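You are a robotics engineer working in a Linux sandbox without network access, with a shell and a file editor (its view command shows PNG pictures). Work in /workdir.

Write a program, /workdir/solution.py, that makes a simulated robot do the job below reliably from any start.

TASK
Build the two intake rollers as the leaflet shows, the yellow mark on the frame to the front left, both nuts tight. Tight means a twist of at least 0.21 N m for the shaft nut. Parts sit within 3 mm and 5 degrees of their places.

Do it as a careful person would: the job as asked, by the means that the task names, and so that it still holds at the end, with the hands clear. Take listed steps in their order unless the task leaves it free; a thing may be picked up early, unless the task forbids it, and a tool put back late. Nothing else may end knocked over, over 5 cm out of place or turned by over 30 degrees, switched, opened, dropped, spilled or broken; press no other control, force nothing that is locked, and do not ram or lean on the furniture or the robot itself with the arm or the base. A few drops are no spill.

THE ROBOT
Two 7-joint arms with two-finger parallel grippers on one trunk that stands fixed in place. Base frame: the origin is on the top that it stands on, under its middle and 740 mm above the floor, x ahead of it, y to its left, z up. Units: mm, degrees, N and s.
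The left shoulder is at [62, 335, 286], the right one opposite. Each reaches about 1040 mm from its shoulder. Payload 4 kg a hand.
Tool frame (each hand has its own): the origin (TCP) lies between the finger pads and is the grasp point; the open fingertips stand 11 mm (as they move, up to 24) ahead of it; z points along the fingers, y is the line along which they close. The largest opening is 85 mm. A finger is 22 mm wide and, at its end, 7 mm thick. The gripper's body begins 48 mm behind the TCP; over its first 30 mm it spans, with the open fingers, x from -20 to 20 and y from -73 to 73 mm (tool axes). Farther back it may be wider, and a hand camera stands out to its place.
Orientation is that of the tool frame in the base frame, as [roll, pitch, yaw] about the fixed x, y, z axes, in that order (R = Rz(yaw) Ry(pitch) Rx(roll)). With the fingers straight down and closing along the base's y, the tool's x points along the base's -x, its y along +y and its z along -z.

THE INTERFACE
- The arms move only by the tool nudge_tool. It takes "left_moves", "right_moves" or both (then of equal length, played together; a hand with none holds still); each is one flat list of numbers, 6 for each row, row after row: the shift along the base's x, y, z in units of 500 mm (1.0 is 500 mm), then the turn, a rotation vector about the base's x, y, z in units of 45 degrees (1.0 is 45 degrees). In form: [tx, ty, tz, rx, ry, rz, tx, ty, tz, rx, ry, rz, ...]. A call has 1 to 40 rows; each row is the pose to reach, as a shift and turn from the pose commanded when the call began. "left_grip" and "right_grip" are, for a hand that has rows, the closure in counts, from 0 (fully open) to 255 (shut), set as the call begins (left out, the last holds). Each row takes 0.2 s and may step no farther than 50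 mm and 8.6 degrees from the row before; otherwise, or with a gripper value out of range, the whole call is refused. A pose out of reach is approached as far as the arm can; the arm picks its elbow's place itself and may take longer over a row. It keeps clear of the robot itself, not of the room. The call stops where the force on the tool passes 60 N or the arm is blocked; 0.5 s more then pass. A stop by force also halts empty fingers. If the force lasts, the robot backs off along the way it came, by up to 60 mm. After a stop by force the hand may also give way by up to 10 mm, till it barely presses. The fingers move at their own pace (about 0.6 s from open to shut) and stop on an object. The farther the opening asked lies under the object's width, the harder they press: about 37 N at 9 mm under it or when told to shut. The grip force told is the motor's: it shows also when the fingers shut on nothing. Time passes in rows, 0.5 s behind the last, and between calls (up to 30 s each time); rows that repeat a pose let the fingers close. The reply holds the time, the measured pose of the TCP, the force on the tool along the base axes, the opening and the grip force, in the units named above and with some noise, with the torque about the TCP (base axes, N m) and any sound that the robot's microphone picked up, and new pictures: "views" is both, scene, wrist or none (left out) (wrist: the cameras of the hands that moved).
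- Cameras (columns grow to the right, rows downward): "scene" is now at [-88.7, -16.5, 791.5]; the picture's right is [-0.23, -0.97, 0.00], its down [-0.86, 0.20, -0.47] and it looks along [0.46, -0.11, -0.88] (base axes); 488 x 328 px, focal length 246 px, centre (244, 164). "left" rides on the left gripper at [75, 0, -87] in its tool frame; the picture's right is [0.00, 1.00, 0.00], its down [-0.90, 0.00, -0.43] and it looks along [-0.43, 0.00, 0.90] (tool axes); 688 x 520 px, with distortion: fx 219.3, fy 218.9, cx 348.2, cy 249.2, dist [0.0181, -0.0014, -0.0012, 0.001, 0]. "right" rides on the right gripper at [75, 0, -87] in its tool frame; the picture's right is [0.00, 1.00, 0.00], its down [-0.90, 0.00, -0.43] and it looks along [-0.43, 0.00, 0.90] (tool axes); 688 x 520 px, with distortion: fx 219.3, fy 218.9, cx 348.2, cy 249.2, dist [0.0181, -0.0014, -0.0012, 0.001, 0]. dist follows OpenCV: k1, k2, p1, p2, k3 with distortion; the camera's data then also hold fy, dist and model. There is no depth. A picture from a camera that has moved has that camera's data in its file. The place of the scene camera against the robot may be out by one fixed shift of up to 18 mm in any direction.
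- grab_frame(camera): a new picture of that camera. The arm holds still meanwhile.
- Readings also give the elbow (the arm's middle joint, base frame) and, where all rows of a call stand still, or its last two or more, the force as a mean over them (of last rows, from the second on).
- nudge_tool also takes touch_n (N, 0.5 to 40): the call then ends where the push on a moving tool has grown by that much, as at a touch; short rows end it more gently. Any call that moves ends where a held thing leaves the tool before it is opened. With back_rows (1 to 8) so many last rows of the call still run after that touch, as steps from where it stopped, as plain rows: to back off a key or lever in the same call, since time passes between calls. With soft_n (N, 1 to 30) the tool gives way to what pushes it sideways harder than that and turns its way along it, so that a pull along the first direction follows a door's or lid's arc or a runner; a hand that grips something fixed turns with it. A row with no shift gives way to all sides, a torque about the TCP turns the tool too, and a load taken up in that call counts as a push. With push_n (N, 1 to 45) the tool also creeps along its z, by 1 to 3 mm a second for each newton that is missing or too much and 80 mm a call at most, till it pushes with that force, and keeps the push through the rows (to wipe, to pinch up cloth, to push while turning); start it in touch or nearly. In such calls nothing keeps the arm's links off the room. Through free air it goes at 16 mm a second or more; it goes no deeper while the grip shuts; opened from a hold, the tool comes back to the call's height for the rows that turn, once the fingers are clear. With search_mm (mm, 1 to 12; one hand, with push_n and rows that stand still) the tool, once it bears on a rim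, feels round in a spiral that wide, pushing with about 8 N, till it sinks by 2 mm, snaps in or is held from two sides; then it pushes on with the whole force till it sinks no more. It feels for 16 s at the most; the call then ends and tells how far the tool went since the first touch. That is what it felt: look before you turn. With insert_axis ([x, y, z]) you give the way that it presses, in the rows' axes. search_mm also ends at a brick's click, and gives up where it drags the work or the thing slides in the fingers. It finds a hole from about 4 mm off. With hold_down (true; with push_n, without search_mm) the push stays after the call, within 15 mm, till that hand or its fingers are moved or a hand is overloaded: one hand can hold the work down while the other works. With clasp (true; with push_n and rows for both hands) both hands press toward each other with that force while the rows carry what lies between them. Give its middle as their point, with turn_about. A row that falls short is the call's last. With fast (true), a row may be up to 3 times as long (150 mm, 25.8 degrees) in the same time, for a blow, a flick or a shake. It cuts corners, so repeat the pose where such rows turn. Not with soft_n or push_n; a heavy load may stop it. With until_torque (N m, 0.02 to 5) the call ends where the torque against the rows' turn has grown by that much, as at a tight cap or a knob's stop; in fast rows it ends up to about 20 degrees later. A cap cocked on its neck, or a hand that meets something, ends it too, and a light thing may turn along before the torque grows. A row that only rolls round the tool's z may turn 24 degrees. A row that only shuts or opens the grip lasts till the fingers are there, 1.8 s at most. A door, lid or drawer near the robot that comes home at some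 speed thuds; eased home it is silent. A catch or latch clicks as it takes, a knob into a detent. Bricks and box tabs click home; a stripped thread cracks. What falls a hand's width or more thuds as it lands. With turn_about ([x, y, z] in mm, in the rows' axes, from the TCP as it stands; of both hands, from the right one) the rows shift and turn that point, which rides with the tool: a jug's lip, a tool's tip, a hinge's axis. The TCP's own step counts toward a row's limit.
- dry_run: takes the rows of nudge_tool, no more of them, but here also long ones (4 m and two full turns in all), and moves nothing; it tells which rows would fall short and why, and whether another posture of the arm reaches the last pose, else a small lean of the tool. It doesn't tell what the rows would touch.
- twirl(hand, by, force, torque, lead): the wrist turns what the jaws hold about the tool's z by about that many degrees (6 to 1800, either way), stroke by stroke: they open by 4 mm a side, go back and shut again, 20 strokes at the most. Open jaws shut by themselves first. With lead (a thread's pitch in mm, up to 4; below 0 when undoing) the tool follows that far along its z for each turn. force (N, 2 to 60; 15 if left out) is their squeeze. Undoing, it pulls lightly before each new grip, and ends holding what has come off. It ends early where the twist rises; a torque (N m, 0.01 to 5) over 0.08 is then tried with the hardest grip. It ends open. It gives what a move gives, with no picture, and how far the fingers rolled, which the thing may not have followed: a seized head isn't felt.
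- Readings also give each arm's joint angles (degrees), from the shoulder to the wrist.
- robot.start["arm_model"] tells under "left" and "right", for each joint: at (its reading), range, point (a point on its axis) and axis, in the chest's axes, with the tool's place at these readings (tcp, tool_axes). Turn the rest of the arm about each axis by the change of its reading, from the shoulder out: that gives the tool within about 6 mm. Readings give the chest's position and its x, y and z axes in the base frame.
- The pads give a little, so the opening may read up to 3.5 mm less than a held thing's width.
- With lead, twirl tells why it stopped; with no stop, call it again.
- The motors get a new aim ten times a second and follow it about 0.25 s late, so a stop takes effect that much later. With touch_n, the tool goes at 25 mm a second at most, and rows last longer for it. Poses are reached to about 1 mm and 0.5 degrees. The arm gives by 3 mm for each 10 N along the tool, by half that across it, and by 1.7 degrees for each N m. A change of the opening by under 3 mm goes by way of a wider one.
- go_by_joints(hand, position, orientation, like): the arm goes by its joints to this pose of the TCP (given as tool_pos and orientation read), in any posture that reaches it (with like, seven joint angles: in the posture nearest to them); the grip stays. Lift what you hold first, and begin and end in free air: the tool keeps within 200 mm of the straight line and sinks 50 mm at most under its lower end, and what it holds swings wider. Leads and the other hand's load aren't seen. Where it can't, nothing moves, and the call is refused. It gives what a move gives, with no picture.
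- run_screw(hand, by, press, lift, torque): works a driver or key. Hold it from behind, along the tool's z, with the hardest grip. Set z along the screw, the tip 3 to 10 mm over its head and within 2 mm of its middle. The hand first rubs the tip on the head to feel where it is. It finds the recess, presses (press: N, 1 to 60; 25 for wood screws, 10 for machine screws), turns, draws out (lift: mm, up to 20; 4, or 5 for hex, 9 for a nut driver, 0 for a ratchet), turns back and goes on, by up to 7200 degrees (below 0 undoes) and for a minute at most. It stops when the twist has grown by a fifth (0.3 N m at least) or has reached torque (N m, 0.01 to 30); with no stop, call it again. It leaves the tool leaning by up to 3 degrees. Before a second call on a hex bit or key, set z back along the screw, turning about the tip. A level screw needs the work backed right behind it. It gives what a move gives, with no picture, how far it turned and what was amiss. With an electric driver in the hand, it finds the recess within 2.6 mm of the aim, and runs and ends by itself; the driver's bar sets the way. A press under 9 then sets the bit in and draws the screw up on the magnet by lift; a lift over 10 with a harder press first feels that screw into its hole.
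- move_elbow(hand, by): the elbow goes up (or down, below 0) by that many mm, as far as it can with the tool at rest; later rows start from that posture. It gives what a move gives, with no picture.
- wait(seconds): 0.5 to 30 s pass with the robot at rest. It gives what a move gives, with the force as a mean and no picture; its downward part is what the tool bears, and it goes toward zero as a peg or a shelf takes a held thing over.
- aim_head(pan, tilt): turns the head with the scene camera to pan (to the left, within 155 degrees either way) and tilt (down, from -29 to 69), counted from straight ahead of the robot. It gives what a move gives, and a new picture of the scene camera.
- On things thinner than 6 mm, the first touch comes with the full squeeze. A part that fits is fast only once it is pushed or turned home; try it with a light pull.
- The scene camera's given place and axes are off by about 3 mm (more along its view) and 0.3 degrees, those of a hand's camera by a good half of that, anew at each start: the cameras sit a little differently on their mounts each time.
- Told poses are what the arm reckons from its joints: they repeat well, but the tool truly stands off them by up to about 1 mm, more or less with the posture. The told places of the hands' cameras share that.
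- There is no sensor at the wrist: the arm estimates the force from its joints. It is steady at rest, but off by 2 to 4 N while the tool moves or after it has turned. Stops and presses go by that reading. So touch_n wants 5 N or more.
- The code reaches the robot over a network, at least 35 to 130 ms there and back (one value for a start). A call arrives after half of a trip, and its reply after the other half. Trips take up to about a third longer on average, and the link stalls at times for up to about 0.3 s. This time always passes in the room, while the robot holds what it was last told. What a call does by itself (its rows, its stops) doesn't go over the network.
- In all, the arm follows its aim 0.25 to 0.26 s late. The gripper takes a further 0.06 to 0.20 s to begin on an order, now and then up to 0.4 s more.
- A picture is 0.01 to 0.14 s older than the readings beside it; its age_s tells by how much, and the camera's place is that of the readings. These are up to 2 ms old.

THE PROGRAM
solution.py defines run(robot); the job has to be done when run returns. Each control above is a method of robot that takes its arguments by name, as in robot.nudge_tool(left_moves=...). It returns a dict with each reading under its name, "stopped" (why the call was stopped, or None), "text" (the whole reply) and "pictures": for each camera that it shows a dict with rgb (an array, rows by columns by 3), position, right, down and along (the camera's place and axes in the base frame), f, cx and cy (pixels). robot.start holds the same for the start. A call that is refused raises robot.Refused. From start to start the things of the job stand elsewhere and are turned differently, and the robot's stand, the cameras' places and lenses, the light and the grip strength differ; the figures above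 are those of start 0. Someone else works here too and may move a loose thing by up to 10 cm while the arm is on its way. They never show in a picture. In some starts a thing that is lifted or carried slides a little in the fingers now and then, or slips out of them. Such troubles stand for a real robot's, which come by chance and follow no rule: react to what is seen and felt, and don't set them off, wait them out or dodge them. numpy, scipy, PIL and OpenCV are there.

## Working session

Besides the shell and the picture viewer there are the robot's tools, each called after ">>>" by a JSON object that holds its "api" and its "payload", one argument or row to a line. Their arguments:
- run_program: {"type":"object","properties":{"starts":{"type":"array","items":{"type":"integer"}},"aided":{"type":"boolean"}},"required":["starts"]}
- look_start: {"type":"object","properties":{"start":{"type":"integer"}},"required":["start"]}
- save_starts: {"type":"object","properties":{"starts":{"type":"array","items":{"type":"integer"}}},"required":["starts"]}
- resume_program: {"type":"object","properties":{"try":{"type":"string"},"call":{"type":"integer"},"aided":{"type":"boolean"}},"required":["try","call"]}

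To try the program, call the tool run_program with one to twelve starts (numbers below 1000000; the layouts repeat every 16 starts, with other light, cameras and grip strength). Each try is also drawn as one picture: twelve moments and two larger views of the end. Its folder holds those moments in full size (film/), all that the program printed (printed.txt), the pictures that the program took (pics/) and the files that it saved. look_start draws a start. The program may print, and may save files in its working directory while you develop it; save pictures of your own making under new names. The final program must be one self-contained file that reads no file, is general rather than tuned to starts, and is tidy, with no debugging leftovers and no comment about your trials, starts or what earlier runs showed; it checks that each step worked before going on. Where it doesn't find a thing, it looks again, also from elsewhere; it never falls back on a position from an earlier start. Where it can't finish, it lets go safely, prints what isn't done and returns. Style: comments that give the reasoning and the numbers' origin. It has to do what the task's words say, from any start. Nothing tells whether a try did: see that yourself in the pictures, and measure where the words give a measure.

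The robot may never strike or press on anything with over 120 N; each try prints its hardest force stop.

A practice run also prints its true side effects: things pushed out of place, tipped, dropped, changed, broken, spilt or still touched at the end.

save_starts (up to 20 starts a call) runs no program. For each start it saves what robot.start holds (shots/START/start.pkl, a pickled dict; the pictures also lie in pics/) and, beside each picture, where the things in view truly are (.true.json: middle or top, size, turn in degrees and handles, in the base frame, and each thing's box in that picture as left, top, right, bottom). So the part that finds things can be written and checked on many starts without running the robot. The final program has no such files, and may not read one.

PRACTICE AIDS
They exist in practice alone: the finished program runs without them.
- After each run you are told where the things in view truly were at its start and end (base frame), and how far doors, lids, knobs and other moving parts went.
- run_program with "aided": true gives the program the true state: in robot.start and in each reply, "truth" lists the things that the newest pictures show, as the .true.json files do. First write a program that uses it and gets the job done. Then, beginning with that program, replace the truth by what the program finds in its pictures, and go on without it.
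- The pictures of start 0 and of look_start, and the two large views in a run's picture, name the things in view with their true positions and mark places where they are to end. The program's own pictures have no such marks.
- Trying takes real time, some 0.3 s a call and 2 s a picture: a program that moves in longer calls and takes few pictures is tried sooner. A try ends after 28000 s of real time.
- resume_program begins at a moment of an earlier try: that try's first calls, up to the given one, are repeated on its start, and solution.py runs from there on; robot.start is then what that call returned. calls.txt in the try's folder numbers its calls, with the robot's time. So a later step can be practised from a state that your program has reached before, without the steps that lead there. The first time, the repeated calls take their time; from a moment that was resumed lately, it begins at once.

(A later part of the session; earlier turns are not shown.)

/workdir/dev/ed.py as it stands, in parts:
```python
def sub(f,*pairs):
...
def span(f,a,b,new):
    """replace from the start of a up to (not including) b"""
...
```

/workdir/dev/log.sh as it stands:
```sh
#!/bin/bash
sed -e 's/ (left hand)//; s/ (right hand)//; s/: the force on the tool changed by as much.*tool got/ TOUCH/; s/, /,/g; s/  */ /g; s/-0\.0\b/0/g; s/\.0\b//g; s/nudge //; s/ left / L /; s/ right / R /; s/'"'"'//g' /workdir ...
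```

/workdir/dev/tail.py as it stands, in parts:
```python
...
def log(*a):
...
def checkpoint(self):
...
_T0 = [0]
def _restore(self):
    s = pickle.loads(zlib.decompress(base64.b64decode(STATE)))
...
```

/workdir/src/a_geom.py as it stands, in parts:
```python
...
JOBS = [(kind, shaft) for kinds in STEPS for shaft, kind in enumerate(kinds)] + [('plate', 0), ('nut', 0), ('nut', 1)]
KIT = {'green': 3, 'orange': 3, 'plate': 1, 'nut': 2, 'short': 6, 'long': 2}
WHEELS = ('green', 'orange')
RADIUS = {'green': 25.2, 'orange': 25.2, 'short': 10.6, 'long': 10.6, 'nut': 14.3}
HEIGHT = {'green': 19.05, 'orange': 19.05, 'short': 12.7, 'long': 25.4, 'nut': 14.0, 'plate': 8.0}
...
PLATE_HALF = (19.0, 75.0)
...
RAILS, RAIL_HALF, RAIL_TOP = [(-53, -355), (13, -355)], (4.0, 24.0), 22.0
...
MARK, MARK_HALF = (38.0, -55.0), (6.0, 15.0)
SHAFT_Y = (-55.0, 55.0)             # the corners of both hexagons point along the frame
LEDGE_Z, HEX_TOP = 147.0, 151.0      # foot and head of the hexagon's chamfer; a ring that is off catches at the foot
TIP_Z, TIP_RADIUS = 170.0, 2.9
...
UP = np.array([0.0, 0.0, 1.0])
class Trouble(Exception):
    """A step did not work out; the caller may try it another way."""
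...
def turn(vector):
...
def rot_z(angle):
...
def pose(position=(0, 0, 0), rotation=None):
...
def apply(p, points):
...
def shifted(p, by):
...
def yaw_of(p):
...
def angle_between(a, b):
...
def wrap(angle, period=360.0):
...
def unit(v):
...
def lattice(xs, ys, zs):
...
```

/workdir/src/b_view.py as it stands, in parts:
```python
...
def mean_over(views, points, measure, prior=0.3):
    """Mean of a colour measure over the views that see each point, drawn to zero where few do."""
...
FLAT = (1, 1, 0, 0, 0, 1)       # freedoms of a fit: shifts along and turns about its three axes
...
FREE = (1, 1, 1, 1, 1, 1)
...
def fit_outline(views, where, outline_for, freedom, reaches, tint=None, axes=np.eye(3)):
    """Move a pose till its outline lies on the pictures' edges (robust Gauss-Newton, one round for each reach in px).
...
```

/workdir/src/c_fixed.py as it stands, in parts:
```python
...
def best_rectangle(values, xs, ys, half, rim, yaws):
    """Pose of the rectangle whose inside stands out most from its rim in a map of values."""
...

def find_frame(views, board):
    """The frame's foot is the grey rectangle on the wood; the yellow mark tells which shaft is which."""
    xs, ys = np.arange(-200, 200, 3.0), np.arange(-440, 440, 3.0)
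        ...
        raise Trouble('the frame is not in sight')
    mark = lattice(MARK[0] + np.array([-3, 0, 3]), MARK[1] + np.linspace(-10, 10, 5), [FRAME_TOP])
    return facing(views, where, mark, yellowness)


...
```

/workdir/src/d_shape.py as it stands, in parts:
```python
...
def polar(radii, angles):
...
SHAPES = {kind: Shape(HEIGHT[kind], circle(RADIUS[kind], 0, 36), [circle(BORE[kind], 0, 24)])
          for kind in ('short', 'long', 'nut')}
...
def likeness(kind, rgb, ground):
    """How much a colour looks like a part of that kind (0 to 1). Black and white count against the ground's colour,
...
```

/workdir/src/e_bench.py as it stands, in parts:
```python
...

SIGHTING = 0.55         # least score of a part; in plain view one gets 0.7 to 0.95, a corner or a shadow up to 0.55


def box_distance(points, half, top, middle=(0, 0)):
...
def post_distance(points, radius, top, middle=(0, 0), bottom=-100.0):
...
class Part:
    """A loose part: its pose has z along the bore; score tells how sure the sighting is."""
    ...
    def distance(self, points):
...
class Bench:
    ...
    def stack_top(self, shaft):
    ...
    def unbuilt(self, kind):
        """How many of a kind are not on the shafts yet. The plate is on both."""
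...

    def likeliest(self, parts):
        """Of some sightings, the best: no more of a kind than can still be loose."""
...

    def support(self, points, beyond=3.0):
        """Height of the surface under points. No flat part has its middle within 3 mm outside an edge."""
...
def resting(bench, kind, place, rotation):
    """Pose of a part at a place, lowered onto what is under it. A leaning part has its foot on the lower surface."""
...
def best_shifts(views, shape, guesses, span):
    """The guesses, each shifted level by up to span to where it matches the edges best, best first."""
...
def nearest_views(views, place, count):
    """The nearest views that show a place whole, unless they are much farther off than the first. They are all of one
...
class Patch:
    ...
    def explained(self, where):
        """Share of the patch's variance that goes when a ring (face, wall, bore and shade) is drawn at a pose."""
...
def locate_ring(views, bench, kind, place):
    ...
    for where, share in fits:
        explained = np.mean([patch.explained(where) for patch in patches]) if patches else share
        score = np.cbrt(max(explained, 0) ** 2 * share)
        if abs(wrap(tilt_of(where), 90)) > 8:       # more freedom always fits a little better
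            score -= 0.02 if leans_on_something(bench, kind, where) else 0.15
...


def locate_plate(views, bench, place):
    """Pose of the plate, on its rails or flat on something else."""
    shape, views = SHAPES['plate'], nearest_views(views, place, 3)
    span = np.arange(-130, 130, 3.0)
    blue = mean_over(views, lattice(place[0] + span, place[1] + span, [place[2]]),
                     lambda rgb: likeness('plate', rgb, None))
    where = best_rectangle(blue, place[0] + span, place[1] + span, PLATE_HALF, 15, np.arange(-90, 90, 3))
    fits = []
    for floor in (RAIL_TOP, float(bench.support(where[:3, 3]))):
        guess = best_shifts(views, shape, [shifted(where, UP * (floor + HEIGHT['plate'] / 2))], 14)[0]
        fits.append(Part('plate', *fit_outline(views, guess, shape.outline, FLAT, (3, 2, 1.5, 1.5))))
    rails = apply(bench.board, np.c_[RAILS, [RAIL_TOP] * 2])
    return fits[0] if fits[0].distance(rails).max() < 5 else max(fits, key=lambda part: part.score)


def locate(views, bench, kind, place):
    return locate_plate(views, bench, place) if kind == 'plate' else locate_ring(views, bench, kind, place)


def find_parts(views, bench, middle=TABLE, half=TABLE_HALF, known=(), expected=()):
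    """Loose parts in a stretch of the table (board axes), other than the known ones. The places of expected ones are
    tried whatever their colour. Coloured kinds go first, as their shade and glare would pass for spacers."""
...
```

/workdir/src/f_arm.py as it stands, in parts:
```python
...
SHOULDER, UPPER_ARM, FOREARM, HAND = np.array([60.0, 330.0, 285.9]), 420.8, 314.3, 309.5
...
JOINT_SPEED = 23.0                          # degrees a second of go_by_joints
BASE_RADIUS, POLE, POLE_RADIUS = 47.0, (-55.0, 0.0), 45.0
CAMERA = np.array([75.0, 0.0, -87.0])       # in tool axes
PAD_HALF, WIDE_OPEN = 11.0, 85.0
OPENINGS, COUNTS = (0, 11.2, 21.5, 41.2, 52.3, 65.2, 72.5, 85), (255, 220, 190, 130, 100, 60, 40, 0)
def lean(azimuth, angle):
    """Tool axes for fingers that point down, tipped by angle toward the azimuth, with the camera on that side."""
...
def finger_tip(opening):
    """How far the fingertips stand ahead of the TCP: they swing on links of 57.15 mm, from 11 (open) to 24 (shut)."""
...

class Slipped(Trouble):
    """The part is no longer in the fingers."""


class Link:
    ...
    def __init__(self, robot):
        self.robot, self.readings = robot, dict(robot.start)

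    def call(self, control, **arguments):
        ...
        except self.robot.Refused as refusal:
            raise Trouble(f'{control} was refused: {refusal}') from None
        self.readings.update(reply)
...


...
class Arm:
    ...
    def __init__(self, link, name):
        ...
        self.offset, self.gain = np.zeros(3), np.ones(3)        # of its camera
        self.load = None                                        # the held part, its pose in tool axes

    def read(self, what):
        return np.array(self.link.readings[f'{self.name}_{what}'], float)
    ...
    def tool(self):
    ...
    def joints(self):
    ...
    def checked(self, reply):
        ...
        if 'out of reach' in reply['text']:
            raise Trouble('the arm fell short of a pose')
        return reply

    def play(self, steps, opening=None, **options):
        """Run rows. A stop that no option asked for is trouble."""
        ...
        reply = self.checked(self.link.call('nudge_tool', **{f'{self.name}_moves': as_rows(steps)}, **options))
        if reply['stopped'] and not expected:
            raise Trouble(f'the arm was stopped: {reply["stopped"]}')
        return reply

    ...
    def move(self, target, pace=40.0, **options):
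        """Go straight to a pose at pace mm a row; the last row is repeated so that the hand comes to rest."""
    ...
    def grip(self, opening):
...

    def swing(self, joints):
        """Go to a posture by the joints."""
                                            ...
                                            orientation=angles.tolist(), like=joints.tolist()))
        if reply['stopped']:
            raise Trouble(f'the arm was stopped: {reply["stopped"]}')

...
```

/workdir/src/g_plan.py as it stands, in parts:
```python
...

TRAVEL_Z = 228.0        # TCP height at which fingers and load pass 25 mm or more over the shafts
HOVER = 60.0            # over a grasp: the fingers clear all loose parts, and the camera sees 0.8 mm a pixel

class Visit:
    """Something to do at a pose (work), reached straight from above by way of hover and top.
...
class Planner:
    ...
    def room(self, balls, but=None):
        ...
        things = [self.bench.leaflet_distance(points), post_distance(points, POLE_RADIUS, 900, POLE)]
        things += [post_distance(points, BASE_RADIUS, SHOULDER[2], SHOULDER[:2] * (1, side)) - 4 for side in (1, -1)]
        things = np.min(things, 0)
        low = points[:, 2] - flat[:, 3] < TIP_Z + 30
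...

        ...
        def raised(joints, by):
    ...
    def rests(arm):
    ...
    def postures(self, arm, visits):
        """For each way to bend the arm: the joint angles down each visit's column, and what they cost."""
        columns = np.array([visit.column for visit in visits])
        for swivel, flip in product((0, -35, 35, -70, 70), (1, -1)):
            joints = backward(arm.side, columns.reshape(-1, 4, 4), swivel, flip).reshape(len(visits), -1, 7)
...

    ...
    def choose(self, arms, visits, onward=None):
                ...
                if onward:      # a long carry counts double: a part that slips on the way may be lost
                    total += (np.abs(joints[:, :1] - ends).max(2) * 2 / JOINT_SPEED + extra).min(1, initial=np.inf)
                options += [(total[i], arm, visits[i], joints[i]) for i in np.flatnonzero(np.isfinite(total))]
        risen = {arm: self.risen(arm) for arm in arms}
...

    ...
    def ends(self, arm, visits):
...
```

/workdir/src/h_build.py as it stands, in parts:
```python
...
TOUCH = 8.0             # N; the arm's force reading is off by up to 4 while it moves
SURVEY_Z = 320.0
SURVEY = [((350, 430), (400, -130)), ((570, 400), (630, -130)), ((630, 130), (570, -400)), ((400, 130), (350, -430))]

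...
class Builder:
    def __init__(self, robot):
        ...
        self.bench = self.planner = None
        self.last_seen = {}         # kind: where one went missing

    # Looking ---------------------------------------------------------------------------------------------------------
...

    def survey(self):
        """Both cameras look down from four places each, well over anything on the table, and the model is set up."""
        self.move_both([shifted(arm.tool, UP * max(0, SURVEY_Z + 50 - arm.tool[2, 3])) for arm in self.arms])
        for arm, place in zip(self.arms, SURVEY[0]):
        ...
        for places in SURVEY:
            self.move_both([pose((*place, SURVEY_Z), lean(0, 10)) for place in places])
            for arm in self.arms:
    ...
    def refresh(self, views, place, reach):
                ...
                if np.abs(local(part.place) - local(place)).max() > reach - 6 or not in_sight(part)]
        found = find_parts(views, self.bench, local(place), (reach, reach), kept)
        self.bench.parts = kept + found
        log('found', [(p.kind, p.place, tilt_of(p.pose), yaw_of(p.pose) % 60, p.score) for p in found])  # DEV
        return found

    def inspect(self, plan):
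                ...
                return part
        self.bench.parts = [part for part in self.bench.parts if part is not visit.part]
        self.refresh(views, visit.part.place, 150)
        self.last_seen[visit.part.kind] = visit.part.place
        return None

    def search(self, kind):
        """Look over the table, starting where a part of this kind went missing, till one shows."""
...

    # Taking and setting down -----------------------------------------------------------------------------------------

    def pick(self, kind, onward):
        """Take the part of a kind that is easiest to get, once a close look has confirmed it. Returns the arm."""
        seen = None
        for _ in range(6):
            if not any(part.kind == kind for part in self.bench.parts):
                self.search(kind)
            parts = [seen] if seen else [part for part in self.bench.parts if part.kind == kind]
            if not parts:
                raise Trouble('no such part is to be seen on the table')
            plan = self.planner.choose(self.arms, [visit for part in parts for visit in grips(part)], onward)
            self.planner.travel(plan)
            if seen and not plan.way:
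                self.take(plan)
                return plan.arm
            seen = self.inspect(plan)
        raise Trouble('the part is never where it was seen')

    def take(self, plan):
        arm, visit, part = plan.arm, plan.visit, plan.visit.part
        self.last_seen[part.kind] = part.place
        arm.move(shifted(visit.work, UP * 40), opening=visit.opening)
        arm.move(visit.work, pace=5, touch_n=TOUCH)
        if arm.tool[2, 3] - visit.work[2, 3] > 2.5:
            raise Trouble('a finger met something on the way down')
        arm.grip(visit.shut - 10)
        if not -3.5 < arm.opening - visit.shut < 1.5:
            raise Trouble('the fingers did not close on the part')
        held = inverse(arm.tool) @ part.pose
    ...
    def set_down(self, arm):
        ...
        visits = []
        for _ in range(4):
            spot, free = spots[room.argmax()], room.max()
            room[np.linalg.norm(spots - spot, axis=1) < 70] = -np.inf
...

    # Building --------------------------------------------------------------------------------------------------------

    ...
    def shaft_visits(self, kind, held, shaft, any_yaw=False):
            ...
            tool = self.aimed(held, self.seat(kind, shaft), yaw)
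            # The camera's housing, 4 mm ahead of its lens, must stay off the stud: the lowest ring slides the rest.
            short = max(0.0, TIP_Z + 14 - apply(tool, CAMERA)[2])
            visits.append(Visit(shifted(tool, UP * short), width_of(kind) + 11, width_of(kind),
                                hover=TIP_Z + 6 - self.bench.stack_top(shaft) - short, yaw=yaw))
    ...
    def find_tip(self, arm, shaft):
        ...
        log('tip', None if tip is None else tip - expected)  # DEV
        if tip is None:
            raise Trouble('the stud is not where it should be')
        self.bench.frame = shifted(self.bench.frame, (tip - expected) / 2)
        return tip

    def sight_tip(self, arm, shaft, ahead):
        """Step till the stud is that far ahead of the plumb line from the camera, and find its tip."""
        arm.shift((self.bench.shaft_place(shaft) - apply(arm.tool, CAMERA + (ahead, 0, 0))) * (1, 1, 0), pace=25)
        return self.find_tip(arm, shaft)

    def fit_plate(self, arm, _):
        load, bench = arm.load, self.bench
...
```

View /workdir/dev/a.png

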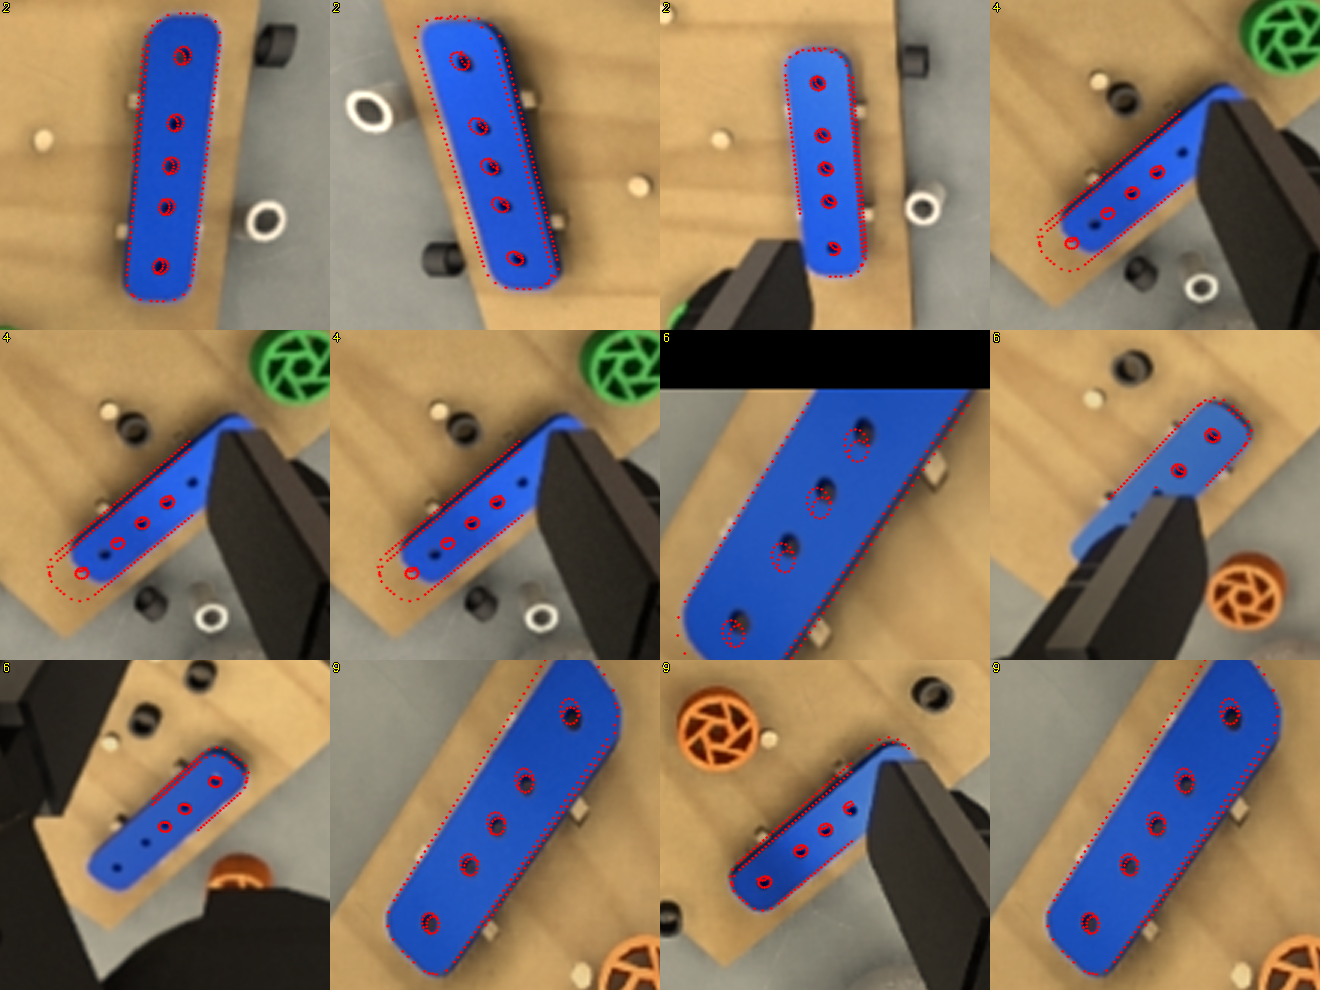

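```bash
cd /workdir && dev/log.sh 015_start3 | grep -v -E "pic|^board|^found" | cut -c1-330 | head -70; dev/log.sh 016_start3 | grep -E "twirl" | cut -c1-420 | head
```

```text
== checkpoint 308 (7 7) clock 527.70 real 0
#309 t529 L 3 [0 0 42.1 0 0 0] -> [496.1 152.9 227.4] F [4 -2.3 -0.8] op 33.20
#310 t532 go_by L -> [525.3 666.2 398.2] F [2.7 0.2 0.5] op 33.20 [2.2 -0.1 2.9 0.2 -1.2 -0.3 0.9]
travel R [494 -265.8 41.2] cost 0.00 [0] (1 1) [8 22 0 94 0 64 -8] [8 39 0 107 0 34 -8]
#311 t537 go_by R -> [703.4 -556.5 400] F [3 7.9 -0.5] op 32.80 [-1.7 0.1 -1.9 -0.1 0.6 0.1 0]
#312 t540 go_by R -> [493.5 -265.4 227.6] F [3 4.1 1.4] op 32.80 [-0.2 -0.1 -0.2 0.2 0.2 -0.3 -0.3]
#313 t542 R 5 [-79.5 -0.6 -126.4 0.1 0.1 0.2] {right_grip: 101} -> [414.5 -266.2 102.2] F [3.9 3.7 1.1] op 51.50
#315 t543 R 3 [79.5 0.4 -1 0.1 0.1 -0.3] -> [494.3 -265.7 100.5] F [3.6 4.7 1.6] op 51.50
travel R [494.4 -264.7 41.2] cost 0.00 [0] () [9 22 0 94 0 64 -8] [9 39 0 107 0 34 -8]
#317 t545 R 2 [0.1 1 -19.3 -0.3 -0.4 0.2] {right_grip: 101} -> [494.2 -264.9 81.6] F [3.4 5.3 1.8] op 51.50
#318 t547 R 10 [0.2 0.2 -40.4 0.2 0.2 0.2] {touch_n: 8} -> [493.9 -264.8 41.4] F [1.2 1.1 -0.6] op 51.50
#319 t548 R 2 [0 0 0 0 0 0] {right_grip: 170} -> [495.1 -264.5 41.6] F [1.3 1.1 -0.2] op 38.00
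#320 t551 R 9 [-0.7 -0.2 186.4 -0.3 0.1 -0.3] -> [494.1 -265 227.5] F [0.4 -0.1 -1.3] op 38.00
held plate [-0.9 0.4 16.2] moved [-0.1 -0.4 -0.6] [0 0.2 0] 0.79
travel R [494.6 91.8 169.9] cost 0.00 [0] (1) [44 44 0 55 0 81 47] [44 47 0 61 0 72 47]
#322 t555 go_by R -> [495.1 91.8 227.9] F [0.4 -2.3 -3.4] op 38.00 [-1.2 0.2 -2.4 -0.2 1.6 0 -0.9]
#323 t556 R 4 [-0.5 0 -31.7 -0.1 0 0.1] -> [494.8 91.7 196.4] F [-0.4 -1.1 -1.9] op 38.00
#324 t558 R 7 [1.6 -139.2 0 0 0 0] -> [495.9 -47.6 196.8] F [0.5 -1.1 -2.2] op 38.00
held plate [0.1 -0.1 15.9] moved [-0.5 0.9 0.3] [-0.1 0 0] 0.77
tip [-0.7 -0.5 0]
#326 t560 R 6 [-0.7 108.5 0 0 0 0] -> [494.8 61.3 197] F [-0.9 -2.4 -2.2] op 38.00
held plate [0 0 16.1] moved [0.1 0 -0.2] [0.1 0 0] 0.72
tip [0.2 -0.3 0]
studs 109.93 0.17
#328 t561 R 3 [-0.3 29.1 -0.9 0.2 0 -0.2] -> [495.4 89.8 194.9] F [0.1 -2.3 -3.4] op 38.00
plate [-0.9 0.6 1.2 -0.1 -0.1 -0.2]
#329 t562 R 2 [-0.9 0.6 -1.8 -0.1 -0.1 -0.2] -> [494.4 90.8 193.6] F [0 -2.7 -2.6] op 38.00
plate [0.1 -0.4 -0.5 -0.1 -0.1 -0.2]
held plate [-0.1 -0.4 16.1] moved [-0.4 -0.1 0] [0.1 0 0] 0.74
#331 t566 R 14 [0.6 -0.3 -25.8 -0.2 -0.1 -0.2] {touch_n: 6} -> [494.8 91 170.2] F [-0.7 -0.4 3.1] op 38.00
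plate [0.2 -0.5 -0.4 0.2 0 -0.2]
held plate [0.2 0.1 15.8] moved [0.5 0.2 0.3] [0.4 0 0.1] 0.67
#333 t568 R 2 [0 0 0 0 0 0] {right_grip: 109} -> [494.7 90.9 170.1] F [-0.2 -0.3 0.3] op 48.50
#334 t569 R 3 [0 0 30 0 0 0] -> [494.5 90.8 198.6] F [-0.1 0.7 -1.5] op 48.50
#335 t570 R 2 [0 0 29.4 0 0 0] -> [495 90.1 227.8] F [-1.3 1.9 -0.3] op 48.50
== checkpoint 335 (8 8) clock 570.30 real 61
#336 t574 go_by R -> [643.4 -379.8 300.1] F [-1 3.3 -0.9] op 48.50 [0.3 0 1 -0.1 -0.8 0.1 0.8]
#337 t576 go_by R -> [406.5 -756.6 357.9] F [-0.2 4 -0.4] op 48.50 [1.8 0 2.8 -0.1 -1.4 0.2 1.3]
travel L [424.1 440.4 39.6] cost 0.00 [0] (1 1) [10 17 35 105 -11 61 101] [8 40 35 119 -41 34 128]
#338 t583 go_by L -> [557 726.3 388.8] F [0.8 0.8 1] op 33.20 [-1 -0.8 -1.2 0.6 1.3 0.1 -0.6]
#339 t586 go_by L -> [424.3 439.8 227.9] F [2.5 -1 -1] op 33.20 [-1.3 -1.3 -1.8 0.8 1.2 -0.1 -0.8]
#340 t588 L 5 [-24.9 76.7 -128.3 0 0 0.1] {left_grip: 126} -> [398.5 517.5 100] F [1.1 -2.1 -0.1] op 43.20
#342 t590 L 4 [25.6 -77.1 -0.4 0.1 -0.1 0.1] -> [424.6 440.1 99.5] F [2.3 -0.3 1.3] op 43.20
travel L [424.7 440.8 39.6] cost 0.00 [0] () [10 17 35 105 -11 61 101] [8 40 35 119 -41 34 128]
#344 t591 L 2 [0.1 0.7 -19.9 0 -0.1 0.1] {left_grip: 126} -> [424.8 440.4 79.1] F [2.4 -0.2 0.4] op 43.20
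#345 t593 L 9 [-0.1 0.4 -39.5 0 -0.1 -0.4] {touch_n: 8} -> [424.7 441.4 39.8] F [-2.4 -1.7 0] op 43.20
#346 t595 L 2 [0 0 0 0 0 0] {left_grip: 198} -> [424.8 441.4 40] F [-1.9 -0.4 -0.9] op 27.50
#347 t598 L 9 [-0.1 -0.6 188 0 0.3 0] -> [424.5 440.5 228.3] F [-1.1 -0.7 -1.2] op 27.50
held nut [1.3 0.3 21] moved [-0.1 -0.9 0] [0 0 0] 0.50
travel L [495.9 36.3 185.6] cost 0.00 [8.5] (1) [34 33 0 76 0 71 99] [34 35 0 80 0 65 99]
#349 t600 go_by L -> [496 35.8 227.9] F [-0.8 -0.3 -0.7] op 27.50 [-1.2 0.2 -1.9 -0.3 1.1 0.3 -0.9]
#350 t601 L 3 [-0.1 0.5 -23.9 -0.1 -0.1 -0.1] -> [495.1 37 203.8] F [0.4 -1.5 0.7] op 27.50
#351 t603 L 4 [50.3 53.4 0 0 0 0] -> [545.8 90.8 203.8] F [-2.1 -1.2 0.9] op 27.50
held nut [1.1 0.3 21] moved [0.2 0.2 0] [0 0 0] 0.57
tip [0.5 0.3 0]
#353 t605 L 6 [-49.6 -54.5 0.2 0.2 -0.1 -0.1] -> [495.9 36.1 205.3] F [-1.2 -0.6 -0.9] op 27.50
nut [-0.3 -0.3 14.3]
#354 t606 L 2 [0.3 0.2 -5.3 0.3 0 -0.1] -> [496.7 36.1 199] F [-1.3 -0.8 0.7] op 27.50
nut [0.5 -0.1 8]
held nut [0.9 0.3 21] moved [0.2 0.1 0] [0 0 0] 0.55
#356 t623 L 5 [0 0 0 0 0 0] {push_n: 8,search_mm: 2} -> [496.3 36 192.6] F [-3.1 4.6 7.2] op 27.50 the left tool went since the first touch: [0.1,0,-0.8]
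nut [0.3 -0.2 1.6]
held nut [0.7 0.3 21] moved [0.2 0.2 0] [0 0 0] 0.54
#358 t684 twirl L {by: 1800,lead: 1.25,torque: 0.35} -> [495.4 34.4 189.7] F [-3.1 0.3 -0.6] op 42.00 fingers rolled: 820 strokes: 6
twirl [0.2 -0.7 -1.3] [6.5 45.3 -53.4 79.2 36.9 73 171] [-61 22 20]
#360 t756 twirl L {by: 1800,lead: 1.25,torque: 0.35} -> [495.7 34.5 188] F [-4.3 0.7 -0.2] op 42.00 fingers rolled: 900 strokes: 6
twirl [0.2 -0.8 -3] [5.3 46.6 -55.6 78.9 38 73.8 171.1] [-70 -9 3]
#362 t808 twirl L {by: 1800,lead: 1.25,torque: 0.35} -> [495.5 34.9 186.8] F [-1.5 -1.8 -1.8] op 42.00 fingers rolled: 464 strokes: 5 stopped: the twist at the wrist rose to the torque asked for
twirl [-0.2 -1.6 -4.2] [18.7 37.7 -26.2 79.8 16.6 65.9 64.7] [15 0 -3]
#364 t809 L 3 [0 0 41.2 0 0 0] -> [495.4 34.6 227.9] F [-1.3 -0.1 -0.5] op 42.00
#393 t849 twirl L {by: 300,lead: 1.25,torque: 0.45} -> [496 35.5 186.5] F [-2.4 0.2 -0.9] op 42.00 fingers rolled: 11 strokes: 2 stopped: the twist at the wrist rose to the torque asked for
X twirl -113.30 Tz -0.070 ({name: shaft nut,centre: [496,35,165],size: [30,30,14],yaw: 0,tilt: 0,foot_top_z: [158,172]})
```

```bash
cd /workdir/dev && python3 - <<'E'
from ed import *
# perception
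sub('e_bench.py',"""        explained = np.mean([patch.explained(where) for patch in patches]) if patches else share
        score = np.cbrt(max(explained, 0) ** 2 * share)
""","""        score = share + COLOURED
        if patches:
            score = np.cbrt(max(np.mean([patch.explained(where) for patch in patches]), 0) ** 2 * share)
""","a corner or a shadow up to 0.55\n","a corner or a shadow up to 0.55\nCOLOURED = 0.15         # what wheels and plate get for their colour, which nothing else on the table has\n",
"    def likeliest(self",'''    def put(self, kind, shaft):
        for stack in self.stacks if kind == 'plate' else [self.stacks[shaft]]:
            stack.append(kind)

    def loose(self, kind):
        return [part for part in self.parts if part.kind == kind]

    def likeliest(self''')
span('e_bench.py',"def locate_plate","def locate(",'''def locate_plate(views, bench, place):
    """Pose of the plate: on its rails, flat on something else, or with one side on a rail or peg."""
    shape, views = SHAPES['plate'], nearest_views(views, place, 3)
    xs, ys = place[:2, None] + np.arange(-130, 130, 3.0)
    fits = []
    for floor in (RAIL_TOP, float(bench.support(place))):
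        z = floor + HEIGHT['plate'] / 2
        blue = mean_over(views, lattice(xs, ys, [z]), lambda rgb: likeness('plate', rgb, None) - 0.5)
        guess = shifted(best_rectangle(blue, xs, ys, PLATE_HALF, 15, np.arange(-90, 90, 3)), UP * z)
        fits.append(fit_outline(views, best_shifts(views, shape, [guess], 7)[0], shape.outline, FLAT, (3, 2, 1.5, 1.5)))
    rails = apply(bench.board, np.c_[RAILS, [RAIL_TOP] * 2])
    if Part('plate', fits[0][0]).distance(rails).max() < 1:
        return Part('plate', fits[0][0], fits[0][1] + COLOURED)
    for guess, _ in fits[:2]:
        where, share = fit_outline(views, guess, shape.outline, FREE, (5, 4, 3, 2, 1.5, 1.5))
        fits.append((resting(bench, 'plate', where[:3, 3], where[:3, :3]), share - 0.1))
    where, share = max(fits, key=lambda fit: fit[1])
    return Part('plate', where, share + COLOURED)


''')
sub('c_fixed.py','''def find_frame(views, board):
    """The frame's foot is the grey rectangle on the wood; the yellow mark tells which shaft is which."""''','''def find_frame(views, board, before=None):
    """The frame's foot is the grey rectangle on the wood. The yellow mark tells which shaft is which; once wheels may
    hide it, the frame's pose before does."""''',"    mark = lattice(MARK[0]","""    if before is not None:
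        return pose(where[:3, 3], rot_z(yaw_of(before) + wrap(yaw_of(where) - yaw_of(before), 180)))
    mark = lattice(MARK[0]""")
# arm
sub('f_arm.py','''class Slipped(Trouble):
    """The part is no longer in the fingers."""
''','''class Blocked(Trouble):
    """The arm could not make a move."""
''',"raise Trouble(f'{control} was","raise Blocked(f'{control} was",
"""            self.load = None
            raise Slipped('the part left the fingers')""","""            self.load, self.lost = None, self.load
            raise Trouble('the part slipped out of the fingers')""",
"raise Trouble('the arm fell short","raise Blocked('the arm fell short",
"""not expected:
            raise Trouble(""","""not expected:
            raise Blocked(""","""        if reply['stopped']:
            raise Trouble(""","""        if reply['stopped']:
            raise Blocked(""",
"its pose in tool axes\n","its pose in tool axes\n        self.lost = None                                        # the load that has just slipped out\n",
"""        self.robot, self.readings = robot, dict(robot.start)
""","""        self.robot, self.readings = robot, dict(robot.start)
""",
"    def swing(self",'''    def rise(self):
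        """Straight up to the travel height. All that may hang over the hand is the robot itself, so if that is in the
        way, there is room ahead."""
        if self.tool[2, 3] < TRAVEL_Z - 5:
            try:
                self.shift(UP * (TRAVEL_Z - self.tool[2, 3]), pace=20)
            except Blocked:
                self.shift(np.array([60, 0, 0]), pace=20)
                self.shift(UP * (TRAVEL_Z - self.tool[2, 3]), pace=20)

    def swing(self''',
"PAD_HALF, WIDE_OPEN","TRAVEL_Z = 228.0                            # TCP height at which fingers and load pass 25 mm over the shafts\nPAD_HALF, WIDE_OPEN")
sub('g_plan.py',"TRAVEL_Z = 228.0        # TCP height at which fingers and load pass 25 mm or more over the shafts\n","",
"        things += [post_distance(points, BASE_RADIUS, SHOULDER[2], SHOULDER[:2] * (1, side)) - 4 for side in (1, -1)]\n",
"        # The robot keeps its hands 11 mm from its arms' bases.\n        things += [post_distance(points, BASE_RADIUS + 11, SHOULDER[2], SHOULDER[:2] * (1, side)) for side in (1, -1)]\n",
'''        """For each way to bend the arm: the joint angles down each visit's column, and what they cost."""''',
'''        """For each way to bend the arm: the joint angles down each visit's column, and what they cost. With a load,
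        go_by_joints won't take the wrist through straight."""''',
"product((0, -35, 35, -70, 70), (1, -1))","product((0, -35, 35, -70, 70), [np.sign(arm.joints[5])] if arm.load else (1, -1))",
"""                    total += (np.abs(joints[:, :1] - ends).max(2) * 2 / JOINT_SPEED + extra).min(1, initial=np.inf)
""","""                    carry = np.abs(joints[:, :1] - ends).max(2) * 2 / JOINT_SPEED + extra
                    total += carry.min(1, initial=np.inf, where=joints[:, :1, 5] * ends[:, 5] > 0)
""")
# builder
sub('h_build.py',"""        self.bench.parts = kept + found
""","""        self.bench.parts = self.bench.likeliest(kept + found)
""","""(reach, reach), kept)""","""(reach, reach), kept,
                           [part for part in self.bench.parts if part not in kept])""",
"        return found\n","        return [part for part in found if part in self.bench.parts]\n",
'''    def survey(self):
        """Both cameras look down from four places each, well over anything on the table, and the model is set up."""
''','''    def survey(self, shift):
        """Both cameras look down from four places each, well over anything on the table, and the model is set up."""
''',"[pose((*place, SURVEY_Z), lean(0, 10)) for place in places]","[pose(np.add((*place, SURVEY_Z), shift), lean(0, 10)) for place in places]",
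"        self.last_seen = {}         # kind: where one went missing\n","        self.last_place = None      # of the part last worked on: where to look first if it goes missing\n        self.slack = []             # shafts whose nut did not get tight\n",
"""        self.bench.parts = [part for part in self.bench.parts if part is not visit.part]
        self.refresh(views, visit.part.place, 150)
        self.last_seen[visit.part.kind] = visit.part.place
""","""        self.bench.parts = [part for part in self.bench.parts if part is not visit.part]
        self.refresh(views, visit.part.place, 150)
""",
"        self.last_seen[part.kind] = part.place\n","",
"""            raise Trouble('the fingers did not close on the part')""","""            arm.grip(visit.opening)
            raise Trouble('the fingers did not close on the part')""",
"SURVEY_Z = 320.0\n","""PITCH = 1.25            # of the M8 studs; a nut drops 5.4 mm onto one, and is tight some 2000 degrees later
NUT_TORQUE = 0.40       # N m: the 0.21 asked for, and room for the wrist's error of up to 0.15
SURVEY_Z = 320.0
""")
span('h_build.py',"    def search(self","    # Taking and setting down",'''    def search(self, kind, count, looks):
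        """Look over the table from up to so many places, nearest the last work first, till count of a kind are known."""
        places = list(apply(self.bench.board, lattice((100, -120, -400), np.linspace(-460, 460, 5), [0])))
        if self.last_place is not None:
            first = self.last_place * (1, 1, 0)
            places = [first] + sorted(places, key=lambda place: np.linalg.norm(place - first))
        for place in places[:looks]:
            visits = []
            for azimuth, high in product(AZIMUTHS[::2], (320, 420)):
                eye, axes = place + UP * high - rot_z(azimuth)[:, 0] * 50, lean(azimuth, 15)
                visits.append(Visit(pose(eye - axes @ CAMERA, axes), WIDE_OPEN, WIDE_OPEN, high / 10, hover=0))
            try:
                plan = self.planner.choose(self.arms, visits)
            except Trouble:
                continue
            self.planner.travel(plan)
            plan.arm.move(plan.visit.work, opening=WIDE_OPEN)
            self.refresh([self.look(plan.arm)], place, 220)
            if len(self.bench.loose(kind)) >= count:
                return

''')
span('h_build.py',"    def pick(self","    def take(self",'''    def pick(self, kind, onward):
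        """Take the part of a kind that is easiest to get, once a close look has confirmed it."""
        seen = None
        for _ in range(6):
            if not self.bench.loose(kind):
                self.search(kind, 1, None)
            if not self.bench.loose(kind):
                raise Trouble('no such part is to be seen on the table')
            plan = self.plan_grip([seen] if seen else self.bench.loose(kind), onward)
            self.last_place = plan.visit.part.place
            self.planner.travel(plan)
            if plan.visit.part is seen and not plan.way:
                self.take(plan)
                return
            seen = self.inspect(plan)
        raise Trouble('the part is never where it was seen')

    def plan_grip(self, parts, onward):
        """The plan to take one of some parts or, if they are all hemmed in, one of their neighbours."""
        try:
            return self.planner.choose(self.arms, [visit for part in parts for visit in grips(part)], onward)
        except Trouble:
            places = np.array([part.place for part in parts])
            near = [part for part in self.bench.parts if part not in parts and part.distance(places).min() < 50]
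            return self.planner.choose(self.arms, [visit for part in near for visit in grips(part)])

''')
span('h_build.py',"        for _ in range(4):\n            arm = self.pick","    # Building ---",'''        for _ in range(5):
            if not self.holder:
                self.pick(kind, onward)
            if self.holder.load.kind == kind and self.sits_well(self.holder.load):
                return self.holder
            self.set_down(self.holder)
        raise Trouble('the part never sat well in the fingers')

    @property
    def holder(self):
        return next((arm for arm in self.arms if arm.load), None)

    @staticmethod
    def sits_well(load):
        """A part has to be well on the pads and clearly measured there; a ring has to show the camera its bore."""
        held = face_up(pose(rotation=lean(0, 20)) @ load.pose)
        bore = lean(0, 20).T @ held[:3, 2]
        if load.kind in ('plate', 'nut'):
            return load.score > 0.3 and angle_between(bore, -UP) < 10 and abs(load.place[0]) < width_of(load.kind) / 4
        return (load.score > 0.5 and angle_between(bore, unit(CAMERA - load.place)) < 6
                and angle_between(bore, lean(0, BORE_LEAN)[2]) < 8)

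''')
sub('h_build.py',"""            # The camera's housing, 4 mm ahead of its lens, must stay off the stud: the lowest ring slides the rest.
            short = max(0.0, TIP_Z + 14 - apply(tool, CAMERA)[2])
""","""            # The camera's housing must stay off the stud, and the fingers off the ring below: a ring slides the rest.
            fingers = apply(tool, (-PAD_HALF, 0, finger_tip(width_of(kind))))[2]
            short = max(0.0, TIP_Z + 14 - apply(tool, CAMERA)[2],
                        (kind != 'plate') * (self.bench.stack_top(shaft) + 0.5 - fingers))
""","""        if tip is None:
            raise Trouble('the stud is not where it should be')
""","""        if tip is None:
            arm.rise()
            aside = shifted(arm.tool, -90 * unit(arm.tool[:3, 0] * (1, 1, 0)))
            if self.planner.is_near(arm, [aside]):
                arm.move(aside)
            self.bench.frame = find_frame([self.look(arm)], self.bench.board, self.bench.frame)
            raise Trouble('the stud was not where it should be')
""")
span('h_build.py',"    def fit_plate(self",None,'''    def enter(self, arm, middle, yaw, ledge, twist):
        """Lower the held part over middle past a ledge. Its chamfer leads a part on from about 0.8 mm off. Beyond that
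        the part is rubbed round on it in a spiral, and then tried again turned by twist either way."""
        load = arm.load

        def over(z, turned):
            return self.aimed(load.pose, (*middle[:2], z + HEIGHT[load.kind] / 2), yaw + turned)

        def is_past():
            log('entry', apply(arm.tool, load.place)[:2] - middle[:2], bottom(arm.tool, load) - ledge, arm.read('wrist_force'))  # DEV
            return bottom(arm.tool, load) < ledge - 3.5

        for turned in (0, twist, -twist):
            arm.move(over(min(ledge + 10, TIP_Z + 3), turned), pace=5, touch_n=TOUCH)
            if ledge < TIP_Z and bottom(arm.tool, load) > TIP_Z - 4:
                raise Trouble('the ring met the stud')
            arm.move(over(ledge - 7, turned), pace=3, touch_n=6)
            for radii in ((0.5, 1.2), (1.2, 2.0)):
                if not is_past():
                    steps = np.zeros((13, 6))
                    steps[:-1, :2] = polar(np.linspace(*radii, 12), np.arange(12) * 50)
                    arm.play(steps, push_n=4, insert_axis=[0, 0, -1])
            if is_past():
                return
        raise Trouble('the part does not go on')

    @staticmethod
    def lead_down(arm, z):
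        """Lower the held part along its shaft till its lower face is at z or it meets its seat. Where it binds, the
        push is raised. Returns by how much it stays over z."""
        for push in (TOUCH + 2, TOUCH + 6, TOUCH + 10):
            arm.shift(UP * (z - bottom(arm.tool, arm.load)), pace=5, touch_n=push)
            log('seat', bottom(arm.tool, arm.load) - z, arm.read('wrist_force'))  # DEV
            if bottom(arm.tool, arm.load) < z + 5:
                break
        return bottom(arm.tool, arm.load) - z

    def thread_ring(self, arm, shaft):
        visit = self.approach(arm, shaft)
        tip = self.find_tip(arm, shaft)
        if not self.sits_well(arm.load):
            raise Trouble('the ring has shifted in the fingers')
        self.enter(arm, tip, visit.yaw, LEDGE_Z, 3)
        seat, lowest = self.bench.stack_top(shaft), bottom(visit.work, arm.load)
        # It is the fingers that make a ring bind; the last bit it slides by itself once they let go.
        if self.lead_down(arm, seat - 2 if lowest < seat + 1 else lowest) > 13:
            raise Trouble('the ring binds on the shaft')
        self.bench.put(arm.load.kind, shaft)
        self.release(arm)

    def fit_plate(self, arm, shaft):
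        visit = self.approach(arm, shaft)
        first, second = [self.sight_tip(arm, each, arm.load.place[0] + 10) for each in (0, 1)]
        along = second - first
        self.bench.frame = pose((first + second) / 2 * (1, 1, 0), rot_z(np.degrees(np.arctan2(-along[0], along[1]))))
        log('studs', np.linalg.norm(along), yaw_of(self.bench.frame))  # DEV
        middle = (first + second) / 2
        arm.move(self.aimed(arm.load.pose, middle + UP * 12, visit.yaw), pace=25)
        self.enter(arm, middle, visit.yaw, TIP_Z, 1)
        seat = self.bench.stack_top(shaft)
        self.lead_down(arm, seat - 2)
        # With one hole on its stud and the other not, the plate tips in the fingers without much force.
        self.look(arm)
        holes = apply(arm.tool @ arm.load.pose, [(0, y, 0) for y in SHAFT_Y])
        log('holes', holes[:, 2] - seat - 4)  # DEV
        if holes[:, 2].max() - HEIGHT['plate'] / 2 > seat + 6:
            raise Trouble('the plate does not go down over the studs')
        self.bench.put('plate', shaft)
        self.release(arm)

    def fit_nut(self, arm, shaft):
        load = arm.load
        visit = self.approach(arm, shaft)
        tip = self.sight_tip(arm, shaft, 0)
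        arm.move(self.aimed(load.pose, tip + UP * 14, visit.yaw), pace=25)
        self.enter(arm, tip, visit.yaw, TIP_Z, 0)
        arm.play(np.zeros((2, 6)), push_n=TOUCH)
        # The stud holds the nut now. The hand is set plumb over it, or it would drag the frame round as it rolls.
        arm.load = None
        self.bench.put('nut', shaft)
        self.slack.append(shaft)
        arm.grip(load.width + 8)
        plumb = pose((*tip[:2], arm.tool[2, 3]), lean(yaw_of(visit.work), 0))
        arm.move(plumb, pace=5)
        for _ in range(2):
            if self.tighten(arm):
                self.slack.remove(shaft)
                return
            arm.shift(plumb[:3, 3] - arm.tool[:3, 3], pace=5)

    def tighten(self, arm):
        """Run the nut down, 2800 degrees at most, which brings the fingertips down to the plate. It counts as tight
        when a further try reaches the torque with hardly a turn."""
        left, torque = 2800, NUT_TORQUE
        for _ in range(10):
            reply = self.link.call('twirl', hand=arm.name, by=min(1800, left), lead=PITCH, torque=torque)
            rolled = reply['fingers rolled']
            log('twirl', arm.joints, arm.read('torque') * 100)  # DEV
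            if reply['stopped'] and 'rose to the torque' not in reply['text']:
                torque = 0.3        # the fingers slide on the knurl first
            elif reply['stopped'] and rolled < 40:
                return True
            left -= rolled
            if left < 60:
                break
        return False

    # Trouble ---------------------------------------------------------------------------------------------------------

    def regain(self, arm, shaft):
        """A part lost right over its place may have fallen onto the shaft: feel for it at each height where it stops."""
        load, arm.lost = arm.lost, None
        self.last_place = apply(arm.tool, load.place)
        if np.hypot(*(self.last_place - self.seat(load.kind, shaft))[:2]) > 6:
            return
        threaded = bottom(arm.tool, load) < TIP_Z - 3
        lowest = bottom(self.planner.last.visit.work, load)
        for z in {'nut': [TIP_Z - 3], 'plate': [TIP_Z, lowest]}.get(load.kind, [LEDGE_Z, lowest]):
            arm.grip(load.width + 11)
            arm.shift(UP * (z - bottom(arm.tool, load)), pace=5, touch_n=TOUCH)
            arm.grip(load.width - 6)
            if arm.opening > load.width - 3:
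                arm.grip(load.width - 10)
                arm.load = load
                return
        arm.grip(load.width + 11)
        if threaded and load.kind not in ('plate', 'nut'):      # the lowest seat is out of the fingers' reach
            self.bench.put(load.kind, shaft)

    def recover(self, kind, shaft):
        """Get the hands up, and see what has changed."""
        for arm in self.arms:
            if arm.lost:
                self.regain(arm, shaft)
            arm.rise()
        if self.holder:
            self.look(self.holder)
        elif self.bench.unbuilt(kind):
            self.search(kind, self.bench.unbuilt(kind), 3)

    def add(self, kind, shaft):
        """Put the next part on. After trouble the step is begun anew, and in another posture if it recurs."""
        done = self.bench.built
        fit = {'plate': self.fit_plate, 'nut': self.fit_nut}.get(kind, self.thread_ring)
        self.planner.shunned.clear()
        for attempt in range(8):
            try:
                if attempt:
                    self.recover(kind, shaft)
                if self.bench.built == done:
                    arm = self.fetch(kind, shaft)
                    fit(arm, shaft)
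                    arm.rise()
                return
            except Trouble as trouble:
                print(f'{NAMES[kind]}: {trouble}')
                log('== TROUBLE', kind, trouble)  # DEV
                if self.planner.last and (attempt or isinstance(trouble, Blocked)):
                    self.planner.shunned.append((self.planner.last.arm, self.planner.last.joints[-1]))
        raise Trouble(f'the {NAMES[kind]} could not be put on')

    def build(self):
        for shift in ((0, 0, 0), (-40, 30, 50), (30, -40, 25)):
            try:
                self.survey(shift)
                break
            except Trouble as trouble:
                print(f'survey: {trouble}')
        else:
            raise Trouble('the table could not be made out')
        for kind, shaft in JOBS[self.bench.built:]:
            checkpoint(self)  # DEV
            self.add(kind, shaft)
        checkpoint(self)  # DEV

    def withdraw(self):
        """Put down what is still held, and take both hands away from the work."""
        for arm in sorted(self.arms, key=lambda arm: arm.load is None):
            for step in (arm.rise, lambda: arm.load and self.set_down(arm),
                         lambda: self.planner.park(arm, self.planner.rests(arm)[0])):
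                try:
                    step()
                except Trouble as trouble:
                    print(f'{arm.name} hand: {trouble}')

    def undone(self):
        jobs = [f'{NAMES[kind]} on {SHAFT_NAMES[shaft]}' for kind, shaft in JOBS[self.bench.built if self.bench else 0:]]
        return jobs + [f'tightening the nut on {SHAFT_NAMES[shaft]}' for shaft in self.slack]


def run(robot):
    builder = Builder(robot)
    try:
        builder.build()
    except Trouble as trouble:
        print(f'Stopping: {trouble}.')
    if builder.planner:
        builder.withdraw()
    undone = builder.undone()
    print(f'Not done: {"; ".join(undone)}.' if undone else 'Both rollers are built and both nuts are tight.')
''')
sub('a_geom.py',"WHEELS = (","""NAMES = {'green': 'green wheel', 'orange': 'orange wheel', 'plate': 'side plate', 'nut': 'shaft nut',
         'short': 'short spacer', 'long': 'long spacer'}
SHAFT_NAMES = ('the shaft at the yellow mark', 'the other shaft')
WHEELS = (""")
s=open('tail.py').read().replace("def _restore(self):","def _restore(self, shift=None):"); open('tail.py','w').write(s)
E
cat mock.py mk.sh; python3 t5.py "(2,4,6,9)"
```

```text
from lib import *
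B=pickle.load(open('/workdir/dev/B.pkl','rb'))
class Mock:
    class Refused(Exception): pass
    def __init__(s):
        s.q={h:backward(sd,pose((*p,320),lean(0,10))[None],0,1)[0] for h,sd,p in zip(('left','right'),(1,-1),SURVEY[-1])}
        s.op={'left':85,'right':85}; s.clock=0; s.start=s.reply(); s.floor={'left':0,'right':0}; s.n=0
    def reply(s):
        r=dict(stopped=None,text='',clock=s.clock)
        for h,sd in (('left',1),('right',-1)):
            T=forward(sd,s.q[h])[2][0]; r[h+'_tool_pos']=T[:3,3]; r[h+'_orientation']=Rotation.from_matrix(T[:3,:3]).as_euler('xyz',degrees=True); r[h+'_joint angles']=s.q[h]; r[h+'_opening']=s.op[h]; r[h+'_wrist_force']=[0,0,0]
        return r
    def go_by_joints(s,hand,position,orientation,like):
        s.clock+=1.4+np.abs(like-s.q[hand]).max()/23; s.q[hand]=np.array(like); s.n+=1; return s.reply()
    def nudge_tool(s,**k):
        for h,sd in (('left',1),('right',-1)):
            if h+'_moves' in k:
                rows=np.reshape(k[h+'_moves'],(-1,6))*(500,500,500,45,45,45); assert len(rows)<=40
                T=nudged(forward(sd,s.q[h])[2][0],rows[-1]); s.q[h]=backward(sd,T[None],s.q[h][2],np.sign(s.q[h][5]))[0]; s.clock+=.2*len(rows)+.6
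                if (s.q[h]<JOINT_LOW).any() or (s.q[h]>JOINT_HIGH).any(): print('LIMIT',s.q[h])
                if h+'_grip' in k: s.op[h]=max(s.floor[h],np.interp(-k[h+'_grip'],-np.array(COUNTS),OPENINGS))
        return s.reply()
class MB(Builder):
    def look(s,arm): return None
    def follow_frame(s,v): pass
    def inspect(s,plan):
        plan.arm.move(plan.visit.hover,opening=plan.visit.opening); return plan.visit.part
    def take(s,plan):
        s.link.robot.floor[plan.arm.name]=plan.visit.shut-.5; v=plan.visit
        c=s.planner.hand_costs([v])[0]
        if c>10 or v.cost>0 or VERB: print('   take',v.part.kind,v.part.place.round(),round(tilt_of(v.part.pose)),plan.arm.name,'cost',v.cost,round(c),plan.joints[-1].round())
        Builder.take(s,plan)
import lib
lib.locate_tip=lambda v,p:p
KN={'short spacer':'short','long spacer':'long','green intake wheel':'green','side plate':'plate','orange intake wheel':'orange','shaft nut':'nut'}
def make(i):
    m=Mock(); b=MB(m); b.bench=Bench(*B[i][:3]); b.planner=Planner(b.bench,b.arms)
    for k,p in B[i][3]:
        t=min(data.truth(i),key=lambda t:np.linalg.norm(t['centre']-p[:3,3]))
        if np.linalg.norm(t['centre']-p[:3,3])<15 and k!='plate':
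            tl=abs(wrap(t['tilt'],180)); R=np.eye(3)
            if tl>80: R=rot_z(t['yaw'])@rot_y(90)
            elif tl>3:
                l=apply(inverse(b.bench.board),t['centre'])[:2]; j=np.argmax(np.abs(l)-BOARD_HALF); n=b.bench.board[:3,j]*np.sign(l[j]); R=turn(np.cross(UP,n)*tl)
            if tl>80 and VERB: print('lying',t,p[:3,2])
            p=pose(t['centre'],R@rot_z(t['yaw']))
        elif k!='plate': p=resting(b.bench,k,p[:3,3],np.eye(3))
        b.bench.parts.append(Part(k,p))
    b.survey=lambda:None
    return m,b
VERB=len(sys.argv)>2
if __name__=='__main__':
  for i in eval(sys.argv[1]):
    m,b=make(i); t=time.time(); print('start',i)
    try: b.build()
    except Trouble as e:
        print("   TROUBLE",e,[len(x) for x in b.bench.stacks],[(p.place.round(),round(tilt_of(p.pose))) for p in b.bench.parts if p.kind==sum(STEPS,())[sum(map(len,b.bench.stacks))]])
        if VERB: raise
    print('   clock %.0f swings %d cpu %.0f'%(m.clock,m.n,time.time()-t))
#!/bin/bash
cd /workdir/dev; export OMP_NUM_THREADS=1 OPENBLAS_NUM_THREADS=1
python3 mock.py "range(0,8)" > /tmp/m0 2>&1 & python3 mock.py "range(8,16)" > /tmp/m1 2>&1; wait; cat /tmp/m0 /tmp/m1 | sed 's/\. / /g; s/\.\]/]/g; s/  */ /g'
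2 5.7s 17 []  med err 1.6
4 5.5s 17 []  med err 2.1
6 5.3s 17 []  med err 1.4
9 5.6s 17 []  med err 1.5
```

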